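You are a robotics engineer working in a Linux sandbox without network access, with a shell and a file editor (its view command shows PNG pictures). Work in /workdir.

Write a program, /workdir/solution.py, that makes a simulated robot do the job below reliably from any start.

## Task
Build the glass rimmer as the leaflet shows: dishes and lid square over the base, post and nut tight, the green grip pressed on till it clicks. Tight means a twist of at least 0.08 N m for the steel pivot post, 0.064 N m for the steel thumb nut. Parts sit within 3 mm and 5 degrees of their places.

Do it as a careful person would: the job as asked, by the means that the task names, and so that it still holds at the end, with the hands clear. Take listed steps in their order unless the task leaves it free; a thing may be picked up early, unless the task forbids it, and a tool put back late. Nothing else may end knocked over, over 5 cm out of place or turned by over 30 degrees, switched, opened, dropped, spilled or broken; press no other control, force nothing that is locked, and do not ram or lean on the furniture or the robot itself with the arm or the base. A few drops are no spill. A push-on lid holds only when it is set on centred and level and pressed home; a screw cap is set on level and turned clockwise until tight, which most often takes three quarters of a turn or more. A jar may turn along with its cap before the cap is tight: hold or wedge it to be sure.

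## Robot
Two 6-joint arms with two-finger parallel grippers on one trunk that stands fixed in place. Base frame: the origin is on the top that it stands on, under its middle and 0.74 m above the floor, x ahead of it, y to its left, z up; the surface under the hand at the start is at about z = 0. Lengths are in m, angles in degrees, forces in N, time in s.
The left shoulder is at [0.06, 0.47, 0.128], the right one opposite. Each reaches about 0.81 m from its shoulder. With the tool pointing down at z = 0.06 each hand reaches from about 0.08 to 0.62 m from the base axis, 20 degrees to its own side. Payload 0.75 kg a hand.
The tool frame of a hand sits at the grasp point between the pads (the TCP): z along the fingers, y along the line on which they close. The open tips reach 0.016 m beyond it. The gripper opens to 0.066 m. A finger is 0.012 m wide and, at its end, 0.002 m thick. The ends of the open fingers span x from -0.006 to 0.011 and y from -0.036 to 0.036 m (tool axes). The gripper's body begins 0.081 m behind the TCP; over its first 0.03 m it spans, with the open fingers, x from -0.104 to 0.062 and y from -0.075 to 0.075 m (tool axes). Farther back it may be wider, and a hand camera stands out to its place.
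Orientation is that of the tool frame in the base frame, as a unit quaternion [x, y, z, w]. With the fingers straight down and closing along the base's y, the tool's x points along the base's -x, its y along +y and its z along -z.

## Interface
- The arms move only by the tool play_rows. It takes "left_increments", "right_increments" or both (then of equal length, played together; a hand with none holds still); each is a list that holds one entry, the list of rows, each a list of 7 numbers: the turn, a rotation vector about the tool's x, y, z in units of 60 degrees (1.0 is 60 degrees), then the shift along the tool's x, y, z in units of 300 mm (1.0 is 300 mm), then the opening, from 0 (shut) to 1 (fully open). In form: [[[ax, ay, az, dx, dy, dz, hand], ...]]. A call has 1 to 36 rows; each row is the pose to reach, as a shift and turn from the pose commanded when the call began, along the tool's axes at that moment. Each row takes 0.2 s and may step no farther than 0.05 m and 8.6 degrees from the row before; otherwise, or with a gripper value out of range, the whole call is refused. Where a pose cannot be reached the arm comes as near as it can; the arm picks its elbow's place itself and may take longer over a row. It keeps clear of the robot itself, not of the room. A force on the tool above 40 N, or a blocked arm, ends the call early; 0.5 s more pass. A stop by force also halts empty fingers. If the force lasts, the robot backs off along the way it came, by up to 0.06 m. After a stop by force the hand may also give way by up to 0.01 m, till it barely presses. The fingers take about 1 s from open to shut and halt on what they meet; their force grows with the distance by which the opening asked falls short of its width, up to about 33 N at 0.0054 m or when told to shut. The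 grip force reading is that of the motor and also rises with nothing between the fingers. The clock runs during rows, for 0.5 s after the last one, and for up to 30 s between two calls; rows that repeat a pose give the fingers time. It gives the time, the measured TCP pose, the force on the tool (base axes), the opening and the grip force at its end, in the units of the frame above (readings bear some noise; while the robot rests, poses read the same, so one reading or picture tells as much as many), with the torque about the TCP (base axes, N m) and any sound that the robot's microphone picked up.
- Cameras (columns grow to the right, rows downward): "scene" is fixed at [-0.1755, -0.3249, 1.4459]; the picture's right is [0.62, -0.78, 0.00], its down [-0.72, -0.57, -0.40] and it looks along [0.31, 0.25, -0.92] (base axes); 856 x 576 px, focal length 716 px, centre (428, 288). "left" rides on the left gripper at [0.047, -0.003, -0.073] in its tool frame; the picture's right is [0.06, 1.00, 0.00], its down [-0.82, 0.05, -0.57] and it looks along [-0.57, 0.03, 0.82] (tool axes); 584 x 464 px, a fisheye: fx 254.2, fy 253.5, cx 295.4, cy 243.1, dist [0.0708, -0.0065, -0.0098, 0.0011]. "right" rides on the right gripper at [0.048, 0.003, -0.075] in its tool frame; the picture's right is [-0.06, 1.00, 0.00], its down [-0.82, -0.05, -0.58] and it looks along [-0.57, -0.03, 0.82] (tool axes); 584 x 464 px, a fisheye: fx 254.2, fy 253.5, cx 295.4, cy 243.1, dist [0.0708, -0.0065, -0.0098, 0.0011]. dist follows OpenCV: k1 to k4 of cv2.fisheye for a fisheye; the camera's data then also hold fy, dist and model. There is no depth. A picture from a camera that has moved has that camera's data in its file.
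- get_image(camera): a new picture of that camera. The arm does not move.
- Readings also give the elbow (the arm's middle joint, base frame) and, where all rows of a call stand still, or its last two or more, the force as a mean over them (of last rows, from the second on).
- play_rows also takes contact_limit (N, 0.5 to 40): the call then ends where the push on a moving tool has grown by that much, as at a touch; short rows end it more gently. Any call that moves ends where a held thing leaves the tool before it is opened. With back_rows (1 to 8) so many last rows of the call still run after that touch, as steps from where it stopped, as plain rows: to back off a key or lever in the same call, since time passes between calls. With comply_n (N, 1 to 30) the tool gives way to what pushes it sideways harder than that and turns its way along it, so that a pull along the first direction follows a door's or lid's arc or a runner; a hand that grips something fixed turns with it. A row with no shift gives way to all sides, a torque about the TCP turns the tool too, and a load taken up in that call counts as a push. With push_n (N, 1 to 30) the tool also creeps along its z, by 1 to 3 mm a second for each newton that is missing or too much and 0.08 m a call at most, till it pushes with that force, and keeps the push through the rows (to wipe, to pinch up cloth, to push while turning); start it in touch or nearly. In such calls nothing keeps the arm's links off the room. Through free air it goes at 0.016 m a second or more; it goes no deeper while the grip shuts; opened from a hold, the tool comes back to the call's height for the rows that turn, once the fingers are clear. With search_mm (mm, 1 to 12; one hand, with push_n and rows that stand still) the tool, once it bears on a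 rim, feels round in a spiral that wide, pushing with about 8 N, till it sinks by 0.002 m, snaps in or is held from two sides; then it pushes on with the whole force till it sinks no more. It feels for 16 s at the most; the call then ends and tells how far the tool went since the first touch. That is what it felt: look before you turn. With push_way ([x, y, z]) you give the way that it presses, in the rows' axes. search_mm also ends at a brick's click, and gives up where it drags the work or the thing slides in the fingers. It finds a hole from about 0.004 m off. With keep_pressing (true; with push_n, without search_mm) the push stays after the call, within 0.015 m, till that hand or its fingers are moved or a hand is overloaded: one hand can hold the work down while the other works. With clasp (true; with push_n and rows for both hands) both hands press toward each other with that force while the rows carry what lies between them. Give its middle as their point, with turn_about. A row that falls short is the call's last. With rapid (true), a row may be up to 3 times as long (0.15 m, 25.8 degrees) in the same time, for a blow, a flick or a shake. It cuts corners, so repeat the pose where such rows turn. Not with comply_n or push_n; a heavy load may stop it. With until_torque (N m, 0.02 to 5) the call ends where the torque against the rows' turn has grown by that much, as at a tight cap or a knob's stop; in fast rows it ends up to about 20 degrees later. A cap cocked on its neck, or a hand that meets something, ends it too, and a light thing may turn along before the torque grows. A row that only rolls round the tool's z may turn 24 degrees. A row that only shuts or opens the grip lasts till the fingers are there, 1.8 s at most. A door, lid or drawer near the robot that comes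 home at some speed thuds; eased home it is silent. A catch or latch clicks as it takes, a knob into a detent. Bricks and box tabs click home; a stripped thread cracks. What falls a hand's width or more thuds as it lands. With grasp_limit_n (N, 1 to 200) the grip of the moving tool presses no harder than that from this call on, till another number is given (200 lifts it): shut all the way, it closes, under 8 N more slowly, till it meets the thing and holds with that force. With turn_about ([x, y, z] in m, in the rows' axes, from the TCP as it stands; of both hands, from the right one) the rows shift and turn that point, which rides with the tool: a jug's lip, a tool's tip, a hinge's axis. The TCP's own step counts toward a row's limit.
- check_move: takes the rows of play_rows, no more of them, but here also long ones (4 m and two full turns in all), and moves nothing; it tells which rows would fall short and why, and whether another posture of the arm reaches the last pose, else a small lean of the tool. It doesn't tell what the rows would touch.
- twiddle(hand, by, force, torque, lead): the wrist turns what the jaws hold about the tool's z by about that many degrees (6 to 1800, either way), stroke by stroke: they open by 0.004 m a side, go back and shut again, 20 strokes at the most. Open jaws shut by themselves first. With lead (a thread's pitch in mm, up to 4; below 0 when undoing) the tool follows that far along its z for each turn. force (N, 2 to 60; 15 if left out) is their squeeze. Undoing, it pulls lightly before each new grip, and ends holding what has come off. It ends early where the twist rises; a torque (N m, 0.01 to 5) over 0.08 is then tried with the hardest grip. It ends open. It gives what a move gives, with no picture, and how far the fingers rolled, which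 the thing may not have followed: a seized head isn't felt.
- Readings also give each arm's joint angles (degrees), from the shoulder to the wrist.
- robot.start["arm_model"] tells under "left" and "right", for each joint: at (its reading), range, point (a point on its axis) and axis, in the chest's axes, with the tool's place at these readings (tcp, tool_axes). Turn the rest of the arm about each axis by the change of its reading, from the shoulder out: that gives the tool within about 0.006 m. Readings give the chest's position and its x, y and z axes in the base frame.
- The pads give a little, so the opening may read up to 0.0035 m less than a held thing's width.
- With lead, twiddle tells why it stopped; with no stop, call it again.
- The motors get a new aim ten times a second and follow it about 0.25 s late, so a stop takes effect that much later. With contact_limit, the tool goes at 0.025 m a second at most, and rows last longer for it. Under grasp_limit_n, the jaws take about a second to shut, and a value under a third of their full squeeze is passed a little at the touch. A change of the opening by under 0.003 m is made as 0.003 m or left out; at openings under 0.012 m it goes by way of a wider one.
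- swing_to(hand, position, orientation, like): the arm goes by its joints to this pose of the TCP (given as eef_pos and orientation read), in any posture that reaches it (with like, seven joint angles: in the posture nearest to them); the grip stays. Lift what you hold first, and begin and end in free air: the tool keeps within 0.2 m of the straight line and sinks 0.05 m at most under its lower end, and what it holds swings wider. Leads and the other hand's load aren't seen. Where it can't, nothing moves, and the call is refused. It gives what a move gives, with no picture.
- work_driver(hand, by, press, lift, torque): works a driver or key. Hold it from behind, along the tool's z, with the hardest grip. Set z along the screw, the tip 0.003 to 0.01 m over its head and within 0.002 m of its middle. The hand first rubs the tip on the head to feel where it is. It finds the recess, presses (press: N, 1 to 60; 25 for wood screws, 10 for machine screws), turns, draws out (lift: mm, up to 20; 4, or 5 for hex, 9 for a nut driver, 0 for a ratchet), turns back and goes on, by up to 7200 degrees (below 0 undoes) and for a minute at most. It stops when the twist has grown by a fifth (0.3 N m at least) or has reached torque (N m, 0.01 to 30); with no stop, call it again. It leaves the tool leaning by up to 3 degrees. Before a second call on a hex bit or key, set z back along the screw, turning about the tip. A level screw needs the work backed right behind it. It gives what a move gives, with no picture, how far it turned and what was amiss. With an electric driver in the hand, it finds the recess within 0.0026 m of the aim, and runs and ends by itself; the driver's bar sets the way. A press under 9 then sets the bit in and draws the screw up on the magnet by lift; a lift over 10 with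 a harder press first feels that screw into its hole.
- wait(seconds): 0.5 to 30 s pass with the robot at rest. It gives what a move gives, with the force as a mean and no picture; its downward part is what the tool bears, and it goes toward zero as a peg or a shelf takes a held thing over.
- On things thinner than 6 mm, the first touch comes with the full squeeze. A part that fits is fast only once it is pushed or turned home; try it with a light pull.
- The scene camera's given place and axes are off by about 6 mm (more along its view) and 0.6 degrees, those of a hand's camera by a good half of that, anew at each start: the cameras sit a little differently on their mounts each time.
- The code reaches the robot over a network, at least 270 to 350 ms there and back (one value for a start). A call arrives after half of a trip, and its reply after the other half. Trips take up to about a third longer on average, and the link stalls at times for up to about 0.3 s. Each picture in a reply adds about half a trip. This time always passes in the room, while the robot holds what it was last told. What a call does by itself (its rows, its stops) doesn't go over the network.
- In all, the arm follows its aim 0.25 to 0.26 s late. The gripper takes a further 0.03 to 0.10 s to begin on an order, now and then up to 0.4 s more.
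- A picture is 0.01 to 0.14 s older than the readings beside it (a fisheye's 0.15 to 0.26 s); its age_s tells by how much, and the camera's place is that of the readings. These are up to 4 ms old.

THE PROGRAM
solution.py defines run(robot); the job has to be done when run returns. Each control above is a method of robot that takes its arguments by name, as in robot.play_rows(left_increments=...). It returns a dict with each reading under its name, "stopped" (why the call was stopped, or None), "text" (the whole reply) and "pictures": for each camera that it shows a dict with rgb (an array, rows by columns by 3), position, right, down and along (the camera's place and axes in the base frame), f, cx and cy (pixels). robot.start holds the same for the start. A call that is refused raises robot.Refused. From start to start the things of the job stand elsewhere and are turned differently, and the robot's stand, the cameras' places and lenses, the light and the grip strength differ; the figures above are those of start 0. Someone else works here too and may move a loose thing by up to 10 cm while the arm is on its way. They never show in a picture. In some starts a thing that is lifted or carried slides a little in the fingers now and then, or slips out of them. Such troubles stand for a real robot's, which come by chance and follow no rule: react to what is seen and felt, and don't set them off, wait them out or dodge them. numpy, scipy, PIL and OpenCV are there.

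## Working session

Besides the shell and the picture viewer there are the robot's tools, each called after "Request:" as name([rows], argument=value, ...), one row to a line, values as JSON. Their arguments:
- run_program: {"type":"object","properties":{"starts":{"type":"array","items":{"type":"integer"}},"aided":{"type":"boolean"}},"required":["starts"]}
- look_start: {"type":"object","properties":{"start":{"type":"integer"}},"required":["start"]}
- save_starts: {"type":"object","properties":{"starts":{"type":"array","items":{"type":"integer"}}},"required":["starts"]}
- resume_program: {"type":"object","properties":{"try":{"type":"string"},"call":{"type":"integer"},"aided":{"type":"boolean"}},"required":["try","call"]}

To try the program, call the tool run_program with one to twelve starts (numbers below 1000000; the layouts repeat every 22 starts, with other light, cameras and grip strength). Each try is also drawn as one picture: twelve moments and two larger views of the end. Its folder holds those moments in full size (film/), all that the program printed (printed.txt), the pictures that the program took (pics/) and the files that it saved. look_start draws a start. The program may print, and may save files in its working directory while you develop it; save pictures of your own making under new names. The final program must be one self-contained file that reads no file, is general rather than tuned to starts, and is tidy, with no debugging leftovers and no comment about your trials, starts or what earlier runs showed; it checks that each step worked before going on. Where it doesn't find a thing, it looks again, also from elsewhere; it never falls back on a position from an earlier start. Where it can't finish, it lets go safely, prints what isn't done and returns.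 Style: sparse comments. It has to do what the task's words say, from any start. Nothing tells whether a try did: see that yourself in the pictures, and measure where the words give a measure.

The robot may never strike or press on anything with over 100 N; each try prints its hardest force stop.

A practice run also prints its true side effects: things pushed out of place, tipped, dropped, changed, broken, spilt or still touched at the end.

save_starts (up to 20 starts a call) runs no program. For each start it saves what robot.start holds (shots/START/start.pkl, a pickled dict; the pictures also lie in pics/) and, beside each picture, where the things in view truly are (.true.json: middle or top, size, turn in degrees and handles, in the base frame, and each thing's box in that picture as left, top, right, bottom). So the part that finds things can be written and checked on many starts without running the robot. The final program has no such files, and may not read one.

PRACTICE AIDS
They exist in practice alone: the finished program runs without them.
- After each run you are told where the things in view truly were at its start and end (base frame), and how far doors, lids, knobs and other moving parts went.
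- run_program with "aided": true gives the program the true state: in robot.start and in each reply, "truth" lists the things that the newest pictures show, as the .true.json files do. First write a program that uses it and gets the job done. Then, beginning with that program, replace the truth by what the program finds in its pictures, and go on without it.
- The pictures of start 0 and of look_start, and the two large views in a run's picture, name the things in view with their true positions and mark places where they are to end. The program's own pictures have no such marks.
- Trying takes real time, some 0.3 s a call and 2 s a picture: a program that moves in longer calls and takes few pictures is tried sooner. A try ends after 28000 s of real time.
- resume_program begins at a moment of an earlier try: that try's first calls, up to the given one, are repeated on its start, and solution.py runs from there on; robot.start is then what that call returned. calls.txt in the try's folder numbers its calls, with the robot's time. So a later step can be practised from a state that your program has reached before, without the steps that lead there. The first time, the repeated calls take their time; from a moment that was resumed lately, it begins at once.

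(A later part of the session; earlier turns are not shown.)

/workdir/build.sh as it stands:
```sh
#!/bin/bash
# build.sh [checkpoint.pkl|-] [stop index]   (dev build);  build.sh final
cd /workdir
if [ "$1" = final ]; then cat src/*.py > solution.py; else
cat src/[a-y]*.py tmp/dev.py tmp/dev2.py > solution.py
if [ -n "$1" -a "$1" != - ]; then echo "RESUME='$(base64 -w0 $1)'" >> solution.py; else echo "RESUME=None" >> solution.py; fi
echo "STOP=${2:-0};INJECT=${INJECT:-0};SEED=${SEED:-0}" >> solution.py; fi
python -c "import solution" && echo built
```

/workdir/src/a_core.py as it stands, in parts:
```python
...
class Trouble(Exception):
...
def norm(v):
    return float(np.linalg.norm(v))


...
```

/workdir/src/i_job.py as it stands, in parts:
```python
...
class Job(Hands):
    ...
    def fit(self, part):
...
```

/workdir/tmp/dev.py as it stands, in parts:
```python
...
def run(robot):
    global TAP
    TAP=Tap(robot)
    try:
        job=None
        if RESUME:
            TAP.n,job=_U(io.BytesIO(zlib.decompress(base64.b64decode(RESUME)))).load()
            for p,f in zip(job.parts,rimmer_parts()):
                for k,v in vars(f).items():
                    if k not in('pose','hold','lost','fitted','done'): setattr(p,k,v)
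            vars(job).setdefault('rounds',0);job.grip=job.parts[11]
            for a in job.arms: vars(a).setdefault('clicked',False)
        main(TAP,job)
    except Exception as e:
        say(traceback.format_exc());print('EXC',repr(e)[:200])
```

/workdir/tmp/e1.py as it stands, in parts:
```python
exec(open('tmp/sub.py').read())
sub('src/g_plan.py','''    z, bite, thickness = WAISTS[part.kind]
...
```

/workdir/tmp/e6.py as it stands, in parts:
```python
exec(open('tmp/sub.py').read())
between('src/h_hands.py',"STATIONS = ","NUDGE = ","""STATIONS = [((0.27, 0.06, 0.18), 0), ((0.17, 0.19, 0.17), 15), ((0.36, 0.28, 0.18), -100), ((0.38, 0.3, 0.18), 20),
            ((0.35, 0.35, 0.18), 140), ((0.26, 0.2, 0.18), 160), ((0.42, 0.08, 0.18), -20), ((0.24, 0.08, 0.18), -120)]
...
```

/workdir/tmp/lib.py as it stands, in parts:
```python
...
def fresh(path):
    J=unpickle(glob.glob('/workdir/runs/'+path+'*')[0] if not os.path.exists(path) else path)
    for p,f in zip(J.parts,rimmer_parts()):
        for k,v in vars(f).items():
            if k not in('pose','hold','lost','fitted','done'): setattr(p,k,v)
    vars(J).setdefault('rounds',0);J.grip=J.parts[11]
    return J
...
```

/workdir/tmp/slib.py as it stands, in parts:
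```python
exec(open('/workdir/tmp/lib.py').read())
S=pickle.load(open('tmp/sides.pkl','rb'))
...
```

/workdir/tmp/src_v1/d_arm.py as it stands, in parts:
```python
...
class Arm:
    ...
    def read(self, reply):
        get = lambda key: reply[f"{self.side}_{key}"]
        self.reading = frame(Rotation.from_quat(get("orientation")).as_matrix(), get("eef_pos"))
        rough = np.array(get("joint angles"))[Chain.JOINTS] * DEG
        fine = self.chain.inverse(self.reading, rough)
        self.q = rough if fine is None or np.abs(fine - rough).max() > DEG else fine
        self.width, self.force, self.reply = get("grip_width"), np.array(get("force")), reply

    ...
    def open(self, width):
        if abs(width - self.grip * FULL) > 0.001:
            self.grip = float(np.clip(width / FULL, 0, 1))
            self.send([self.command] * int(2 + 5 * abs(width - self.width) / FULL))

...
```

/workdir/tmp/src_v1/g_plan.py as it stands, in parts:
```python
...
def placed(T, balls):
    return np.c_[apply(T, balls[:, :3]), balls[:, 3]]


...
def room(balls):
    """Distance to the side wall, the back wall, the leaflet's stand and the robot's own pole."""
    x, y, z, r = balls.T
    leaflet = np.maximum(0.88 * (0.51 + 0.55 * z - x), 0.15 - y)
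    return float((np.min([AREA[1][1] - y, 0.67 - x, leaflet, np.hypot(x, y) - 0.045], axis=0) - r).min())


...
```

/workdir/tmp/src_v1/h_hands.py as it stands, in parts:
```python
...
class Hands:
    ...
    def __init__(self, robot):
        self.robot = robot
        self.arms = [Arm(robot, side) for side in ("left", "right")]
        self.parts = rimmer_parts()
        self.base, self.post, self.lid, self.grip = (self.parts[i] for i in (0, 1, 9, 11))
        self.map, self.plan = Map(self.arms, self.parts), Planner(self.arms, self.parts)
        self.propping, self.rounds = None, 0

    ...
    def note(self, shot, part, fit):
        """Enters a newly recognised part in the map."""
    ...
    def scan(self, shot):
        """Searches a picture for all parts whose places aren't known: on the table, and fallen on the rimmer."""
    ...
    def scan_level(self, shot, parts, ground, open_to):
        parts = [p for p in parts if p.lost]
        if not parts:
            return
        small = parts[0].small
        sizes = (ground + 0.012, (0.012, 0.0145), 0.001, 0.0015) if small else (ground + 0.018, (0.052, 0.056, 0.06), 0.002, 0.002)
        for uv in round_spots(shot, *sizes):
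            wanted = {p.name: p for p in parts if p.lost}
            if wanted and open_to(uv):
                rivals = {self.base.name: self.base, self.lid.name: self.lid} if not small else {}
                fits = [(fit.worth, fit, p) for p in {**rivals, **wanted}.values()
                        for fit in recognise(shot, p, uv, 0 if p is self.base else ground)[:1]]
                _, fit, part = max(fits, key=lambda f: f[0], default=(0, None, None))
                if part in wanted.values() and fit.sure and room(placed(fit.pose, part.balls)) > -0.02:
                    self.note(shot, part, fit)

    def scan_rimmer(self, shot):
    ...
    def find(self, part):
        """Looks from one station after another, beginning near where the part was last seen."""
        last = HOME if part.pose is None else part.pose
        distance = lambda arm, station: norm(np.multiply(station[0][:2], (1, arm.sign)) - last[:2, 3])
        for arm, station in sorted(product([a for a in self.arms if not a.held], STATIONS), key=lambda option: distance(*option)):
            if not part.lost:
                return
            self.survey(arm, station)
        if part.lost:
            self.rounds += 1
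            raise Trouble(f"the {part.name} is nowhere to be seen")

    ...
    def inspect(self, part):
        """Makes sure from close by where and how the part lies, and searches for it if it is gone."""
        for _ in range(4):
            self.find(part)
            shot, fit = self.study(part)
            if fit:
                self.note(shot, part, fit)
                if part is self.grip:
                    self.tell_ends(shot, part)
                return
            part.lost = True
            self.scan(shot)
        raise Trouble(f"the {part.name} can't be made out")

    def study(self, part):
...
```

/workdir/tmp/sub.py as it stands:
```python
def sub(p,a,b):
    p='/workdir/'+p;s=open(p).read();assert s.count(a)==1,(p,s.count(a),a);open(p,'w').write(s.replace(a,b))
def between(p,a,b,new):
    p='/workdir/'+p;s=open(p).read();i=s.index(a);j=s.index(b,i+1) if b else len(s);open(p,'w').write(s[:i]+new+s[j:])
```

View /workdir/tmp/a.png

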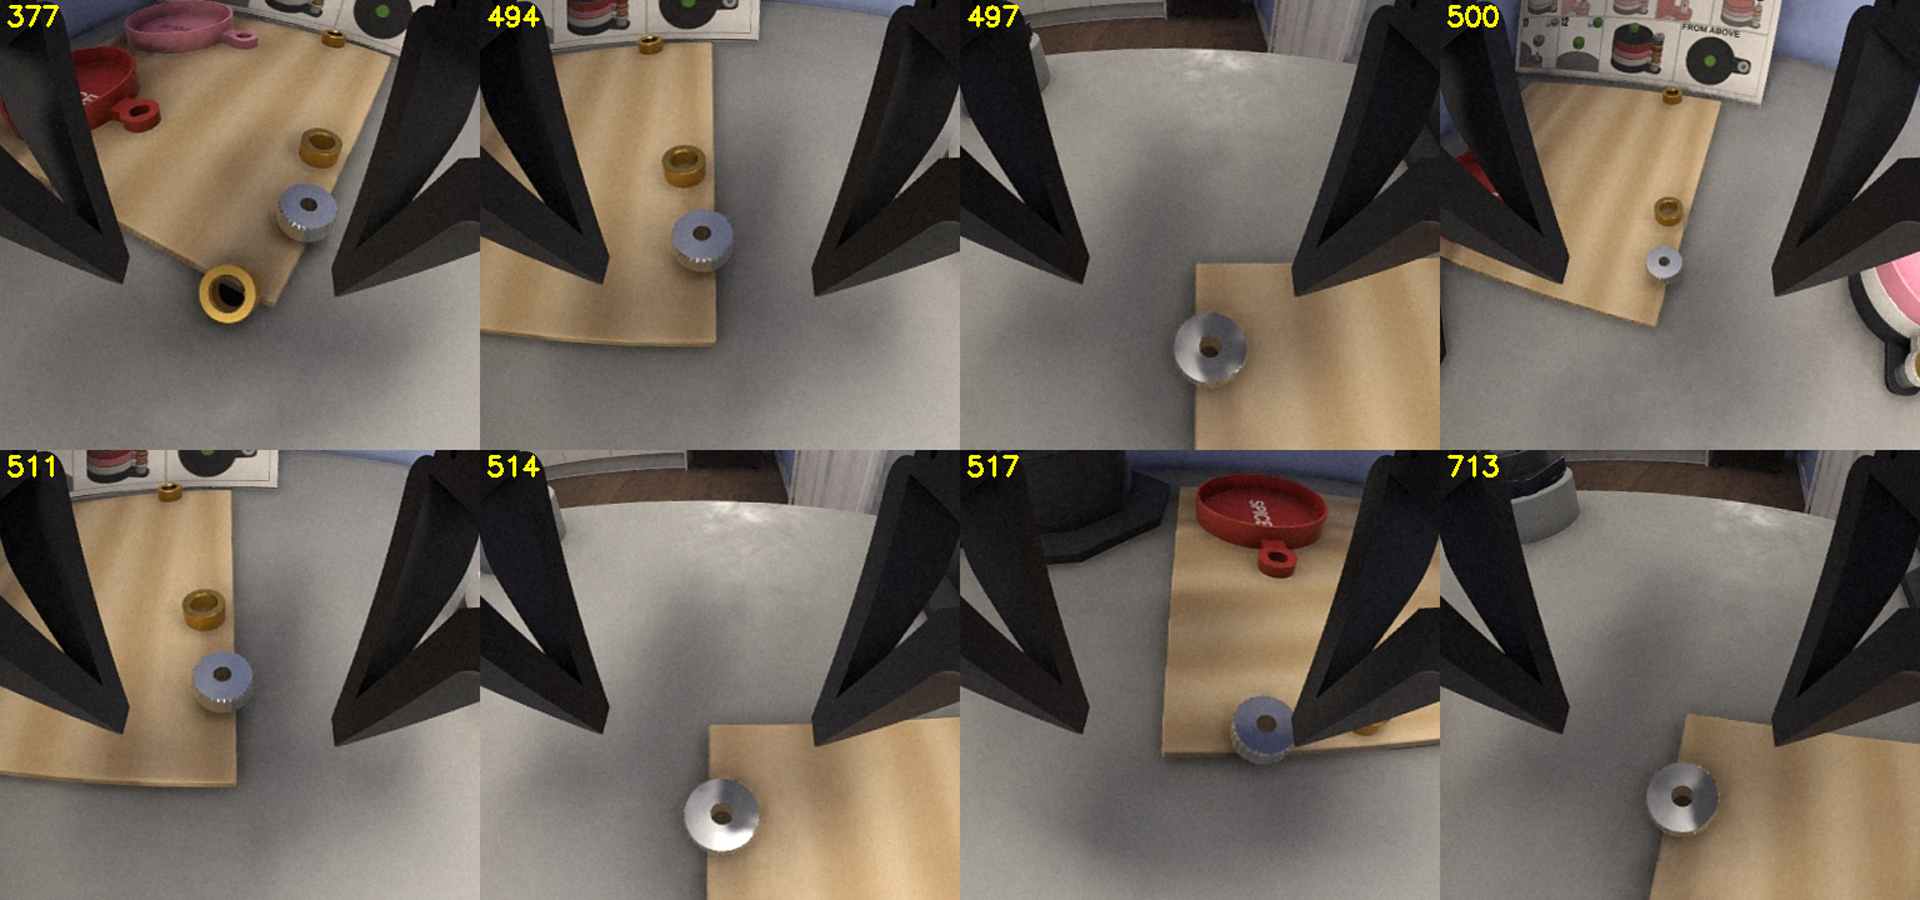

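```bash
cd /workdir && python - <<'E'
exec(open('tmp/sub.py').read())
sub('src/h_hands.py','self.propping, self.rounds = None, 0','self.propping, self.rounds, self.misses = None, 0, []')
sub('src/h_hands.py','''                if part in wanted.values() and fit.sure and room(placed(fit.pose, part.balls)) > -0.02:
                    self.note(shot, part, fit)
''','''                if part in wanted.values() and fit.sure and self.credible(part, fit.pose):
                    self.note(shot, part, fit)

    def credible(self, part, pose):
        """Whether the part can lie there, and close looks haven't twice found that it doesn't."""
        misses = sum(name == part.name and norm((T - pose)[:2, 3]) < 0.025 for name, T in self.misses)
        return misses < 2 and room(placed(pose, part.balls)) > -0.02
''')
sub('src/h_hands.py','''            self.rounds += 1
''','''            self.rounds, self.misses = self.rounds + 1, []
''')
sub('src/h_hands.py','''            part.lost = True
            self.scan(shot)
        raise Trouble(f"the {part.name} can't be made out")''','''            part.lost = True
            self.misses.append((part.name, part.pose))
            self.scan(shot)
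        raise Trouble(f"the {part.name} can't be made out")''')
sub('tmp/dev.py',"vars(job).setdefault('rounds',0);","vars(job).setdefault('rounds',0);vars(job).setdefault('misses',[]);")
sub('tmp/lib.py',"vars(J).setdefault('rounds',0);","vars(J).setdefault('rounds',0);vars(J).setdefault('misses',[]);")
E
./build.sh -
```

```text
built
```

Request:
run_program(starts=[220,225,230], aided=true)

```text
start 220: the program ran to its end; ended at 1896 s after 946 calls; force stops 0; side effects: none; picture: runs/052_start220/film.png
truly, at the start (base frame, m): black rimmer base middle [0.263, 0.028, 0.013], turned 144.0 degrees; yellow sponge ring middle [0.453, -0.416, 0.018], turned -59.0 degrees; white salt dish middle [0.182, -0.336, 0.019], turned 179.0 degrees; brass spacer middle [0.48, 0.288, 0.015], turned -90.0 degrees; pink sugar dish middle [0.411, 0.427, 0.02], turned -87.0 degrees; brass spacer middle [0.293, 0.231, 0.015], turned -86.0 degrees; red spice dish middle [0.256, 0.418, 0.02], turned -87.0 degrees; brass spacer middle [0.183, 0.227, 0.012], turned -14.0 degrees; black rimmer lid middle [0.378, -0.191, 0.022], turned 72.0 degrees; steel pivot post middle [0.319, -0.45, 0.062], turned -175.0 degrees; steel thumb nut middle [0.237, 0.216, 0.018], turned 139.0 degrees; green lid grip middle [0.339, -0.399, 0.019], turned -161.0 degrees; left rimmer board middle [0.337, 0.366, 0.005], turned -87.0 degrees; rimmer leaflet middle [0.616, 0.383, 0.133], turned -90.0 degrees; right rimmer board middle [0.351, -0.352, 0.011], turned -85.0 degrees
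truly, at the end (base frame, m): black rimmer base middle [0.243, -0.004, 0.013], turned 170.0 degrees; white salt dish middle [0.244, -0.005, 0.037], turned 170.0 degrees; brass spacer middle [0.182, 0.006, 0.064], turned 51.0 degrees; pink sugar dish middle [0.244, -0.005, 0.059], turned 170.0 degrees; brass spacer middle [0.182, 0.006, 0.086], turned 68.0 degrees; red spice dish middle [0.245, -0.003, 0.081], turned 171.0 degrees; brass spacer middle [0.182, 0.006, 0.042], turned 58.0 degrees; black rimmer lid middle [0.244, -0.004, 0.105], turned 170.0 degrees; steel pivot post middle [0.182, 0.006, 0.061], turned 52.0 degrees; steel thumb nut middle [0.182, 0.006, 0.109], turned -118.0 degrees; green lid grip middle [0.262, -0.007, 0.118], turned 51.0 degrees; right rimmer board middle [0.35, -0.353, 0.011], turned -85.0 degrees; left rimmer board middle [0.337, 0.366, 0.005], turned -87.0 degrees; rimmer leaflet middle [0.616, 0.383, 0.133], turned -90.0 degrees
built

start 225: the program ran to its end; ended at 1537 s after 856 calls; force stops 0; side effects: none; picture: runs/052_start225/film.png
truly, at the start (base frame, m): black rimmer base middle [0.207, 0.002, 0.013], turned 35.0 degrees; yellow sponge ring middle [0.494, -0.463, 0.018], turned 142.0 degrees; white salt dish middle [0.244, -0.259, 0.02], turned 143.0 degrees; brass spacer middle [0.368, 0.263, 0.015], turned -92.0 degrees; pink sugar dish middle [0.426, 0.385, 0.02], turned -90.0 degrees; brass spacer middle [0.265, 0.211, 0.015], turned -69.0 degrees; red spice dish middle [0.27, 0.385, 0.02], turned -90.0 degrees; brass spacer middle [0.187, 0.226, 0.012], turned 72.0 degrees; black rimmer lid middle [0.499, -0.22, 0.022], turned 109.0 degrees; steel pivot post middle [0.327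, -0.423, 0.062], turned 174.0 degrees; steel thumb nut middle [0.425, 0.24, 0.018], turned -30.0 degrees; green lid grip middle [0.24, -0.441, 0.019], turned 92.0 degrees; left rimmer board middle [0.348, 0.328, 0.005], turned -90.0 degrees; rimmer leaflet middle [0.616, 0.383, 0.133], turned -90.0 degrees; right rimmer board middle [0.377, -0.333, 0.011], turned -96.0 degrees
truly, at the end (base frame, m): black rimmer base middle [0.236, 0.001, 0.013], turned 168.0 degrees; white salt dish middle [0.237, 0.001, 0.037], turned 169.0 degrees; brass spacer middle [0.175, 0.014, 0.064], turned 50.0 degrees; pink sugar dish middle [0.237, 0.001, 0.059], turned 168.0 degrees; brass spacer middle [0.175, 0.013, 0.086], turned -158.0 degrees; red spice dish middle [0.237, 0.0, 0.081], turned 168.0 degrees; brass spacer middle [0.175, 0.014, 0.042], turned 71.0 degrees; black rimmer lid middle [0.236, 0.002, 0.105], turned 169.0 degrees; steel pivot post middle [0.175, 0.014, 0.061], turned -82.0 degrees; steel thumb nut middle [0.175, 0.014, 0.109], turned -140.0 degrees; green lid grip middle [0.254, -0.001, 0.118], turned 76.0 degrees; left rimmer board middle [0.351, 0.329, 0.005], turned -90.0 degrees; right rimmer board middle [0.377, -0.333, 0.011], turned -96.0 degrees; rimmer leaflet middle [0.616, 0.383, 0.133], turned -90.0 degrees
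built

start 230: the program ran to its end; ended at 2105 s after 1082 calls; force stops 0; side effects: none; picture: runs/052_start230/film.png
truly, at the start (base frame, m): black rimmer base middle [0.285, -0.008, 0.013], turned -63.0 degrees; yellow sponge ring middle [0.508, -0.421, 0.018], turned 109.0 degrees; white salt dish middle [0.105, -0.265, 0.011], turned 94.0 degrees; brass spacer middle [0.291, 0.186, 0.015], turned 142.0 degrees; pink sugar dish middle [0.418, 0.382, 0.02], turned 81.0 degrees; brass spacer middle [0.297, 0.264, 0.015], turned -119.0 degrees; red spice dish middle [0.27, 0.385, 0.02], turned -90.0 degrees; brass spacer middle [0.238, 0.233, 0.015], turned 180.0 degrees; black rimmer lid middle [0.469, -0.224, 0.022], turned 112.0 degrees; steel pivot post middle [0.323, -0.422, 0.062], turned -179.0 degrees; steel thumb nut middle [0.383, 0.221, 0.018], turned 108.0 degrees; green lid grip middle [0.185, -0.453, 0.014], turned -89.0 degrees; right rimmer board middle [0.361, -0.327, 0.011], turned -89.0 degrees; left rimmer board middle [0.348, 0.328, 0.005], turned -90.0 degrees; rimmer leaflet middle [0.616, 0.383, 0.133], turned -90.0 degrees
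truly, at the end (base frame, m): black rimmer base middle [0.252, 0.001, 0.013], turned 164.0 degrees; white salt dish middle [0.253, 0.002, 0.037], turned 165.0 degrees; brass spacer middle [0.192, 0.019, 0.086], turned -55.0 degrees; pink sugar dish middle [0.253, 0.0, 0.059], turned 164.0 degrees; brass spacer middle [0.192, 0.018, 0.042], turned 147.0 degrees; red spice dish middle [0.253, 0.002, 0.081], turned 165.0 degrees; black rimmer lid middle [0.253, 0.0, 0.105], turned 164.0 degrees; steel pivot post middle [0.192, 0.018, 0.061], turned -90.0 degrees; steel thumb nut middle [0.192, 0.018, 0.109], turned -99.0 degrees; green lid grip middle [0.271, -0.005, 0.118], turned -50.0 degrees; right rimmer board middle [0.359, -0.327, 0.011], turned -89.0 degrees; left rimmer board middle [0.348, 0.328, 0.005], turned -90.0 degrees; rimmer leaflet middle [0.616, 0.383, 0.133], turned -90.0 degrees
built
```

```bash
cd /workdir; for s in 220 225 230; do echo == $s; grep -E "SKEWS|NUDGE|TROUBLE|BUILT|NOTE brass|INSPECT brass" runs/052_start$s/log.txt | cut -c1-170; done
```

```text
== 220
[5 8s p1]  NOTE brass spacer 0.75 [274. 252.   6.] err [-18.9  21.2  -2.9]
[5 8s p1]  NOTE brass spacer 0.68 [192. 209.  13.] err [  7.9 -14.2   5.8] tilt 43/34
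[31 113s p10]  NOTE brass spacer 0.65 [180. 232.  10.] err [-6.   4.6  2.7] tilt 32/34
[338 728s p72] INSPECT brass spacer
[350 764s p75]  NOTE brass spacer 0.71 [100. 280.   1.] err [-1.1  2.2  1.3]
[355 775s p76]  NOTE brass spacer 0.70 [100. 280.  -0.] err [-0.7  1.9 -0.2]
[431 910s p97] INSPECT brass spacer
[449 970s p103]  NOTE brass spacer 0.60 [204. 212.  10.] err [-89.6 -14.3  -2.1] tilt 57/0
[468 1042s p111]  NOTE brass spacer 0.64 [480. 295.   9.] err [-0.2  6.8  0.2]
[470 1046s p112]  NOTE brass spacer 0.66 [479. 295.   9.] err [-1.   6.9 -0. ]
[559 1202s p133] INSPECT brass spacer
[563 1210s p134]  NOTE brass spacer 0.49 [294. 236.   9.] err [ 0.9  4.7 -0.2]
[912 1806s p193] SKEWS [-0.3, -0.3, 0.4, -1.3] true [-0.6 -0.6  0.2 -1.3]
[922 1830s p194] NUDGE black lid 3.0 2.8
[927 1844s p195] SKEWS [-0.4, -0.3, 0.2, -1.5] true [-0.6 -0.6  0.2 -1.3]
[938 1872s p196] NUDGE black lid 0.6 0.3
[943 1884s p197] SKEWS [-0.5, -0.4, 0.7, -0.0] true [-0.6 -0.6  1.2  0.1]
[946 1896s p197] BUILT [-0.6, -0.6, 1.2, 0.1]
== 225
[5 7s p1]  NOTE brass spacer 0.76 [241. 228.   9.] err [-23.7  17.2  -0.4]
[5 7s p1]  NOTE brass spacer 0.72 [341. 277.  16.] err [-27.1  13.6   7.5]
[34 117s p10]  NOTE brass spacer 0.57 [178. 233.   8.] err [-12.1   6.9   1.5] tilt 31/34
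[305 617s p61] INSPECT brass spacer
[313 640s p63]  NOTE brass spacer 0.61 [194. 223.   8.] err [ 3.1 -3.   1.3] tilt 34/34
[384 766s p84] INSPECT brass spacer
[388 773s p85]  NOTE brass spacer 0.56 [374. 259.  10.] err [ 6.8 -4.3  0.9]
[474 921s p106] INSPECT brass spacer
[478 928s p107]  NOTE brass spacer 0.53 [276. 207.  10.] err [ 5.5 -3.7  0.9]
[837 1489s p165] SKEWS [-0.3, -0.4, -1.4, 0.3] true [ 0.4  0.1 -0.5  0.9]
[848 1514s p166] NUDGE red dish 3.0 3.0
[853 1525s p167] SKEWS [-0.2, -0.4, -1.0, 0.7] true [ 0.4  0.1 -0.5  0.9]
[856 1537s p167] BUILT [0.4, 0.1, -0.5, 0.9]
== 230
[5 8s p1]  NOTE brass spacer 0.66 [294. 199.   8.] err [ 3.2 12.9 -0.9]
[5 8s p1]  NOTE brass spacer 0.67 [240. 249.   9.] err [ 2.3 15.6  0.1]
[31 115s p10]  NOTE brass spacer 0.74 [295. 269.   8.] err [-1.7  4.8 -0.9]
[368 760s p72] INSPECT brass spacer
[374 774s p73]  NOTE brass spacer 0.52 [298. 262.  11.] err [ 1.3 -1.9  2.4]
[464 932s p95] INSPECT brass spacer
[469 942s p96]  NOTE brass spacer 0.59 [238. 231.  11.] err [-0.2 -1.6  1.8]
[590 1142s p122] INSPECT brass spacer
[594 1149s p123]  NOTE brass spacer 0.59 [291. 185.  10.] err [ 0.1 -0.7  0.6]
[1064 2052s p214] SKEWS [0.6, -0.7, 0.0, -1.4] true [ 1.1 -0.5  1.1 -0.5]
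[1074 2079s p215] NUDGE black lid 3.0 3.0
[1079 2093s p216] SKEWS [0.7, -0.6, 0.2, -0.6] true [ 1.1 -0.5  1.1 -0.5]
[1082 2104s p216] BUILT [1.1, -0.5, 1.1, -0.5]
```

```bash
cd /workdir && ./build.sh final && cp solution.py tmp/final_v2.py && wc -l solution.py && grep -nE "open\(['\"]|pickle|truth|say\(|import " solution.py
```

```text
built
2187 solution.py
2:from itertools import product
4:import numpy as np
5:import cv2
6:from scipy import ndimage
7:from scipy.linalg import block_diag
8:from scipy.spatial.distance import cdist
9:from scipy.spatial.transform import Rotation
```

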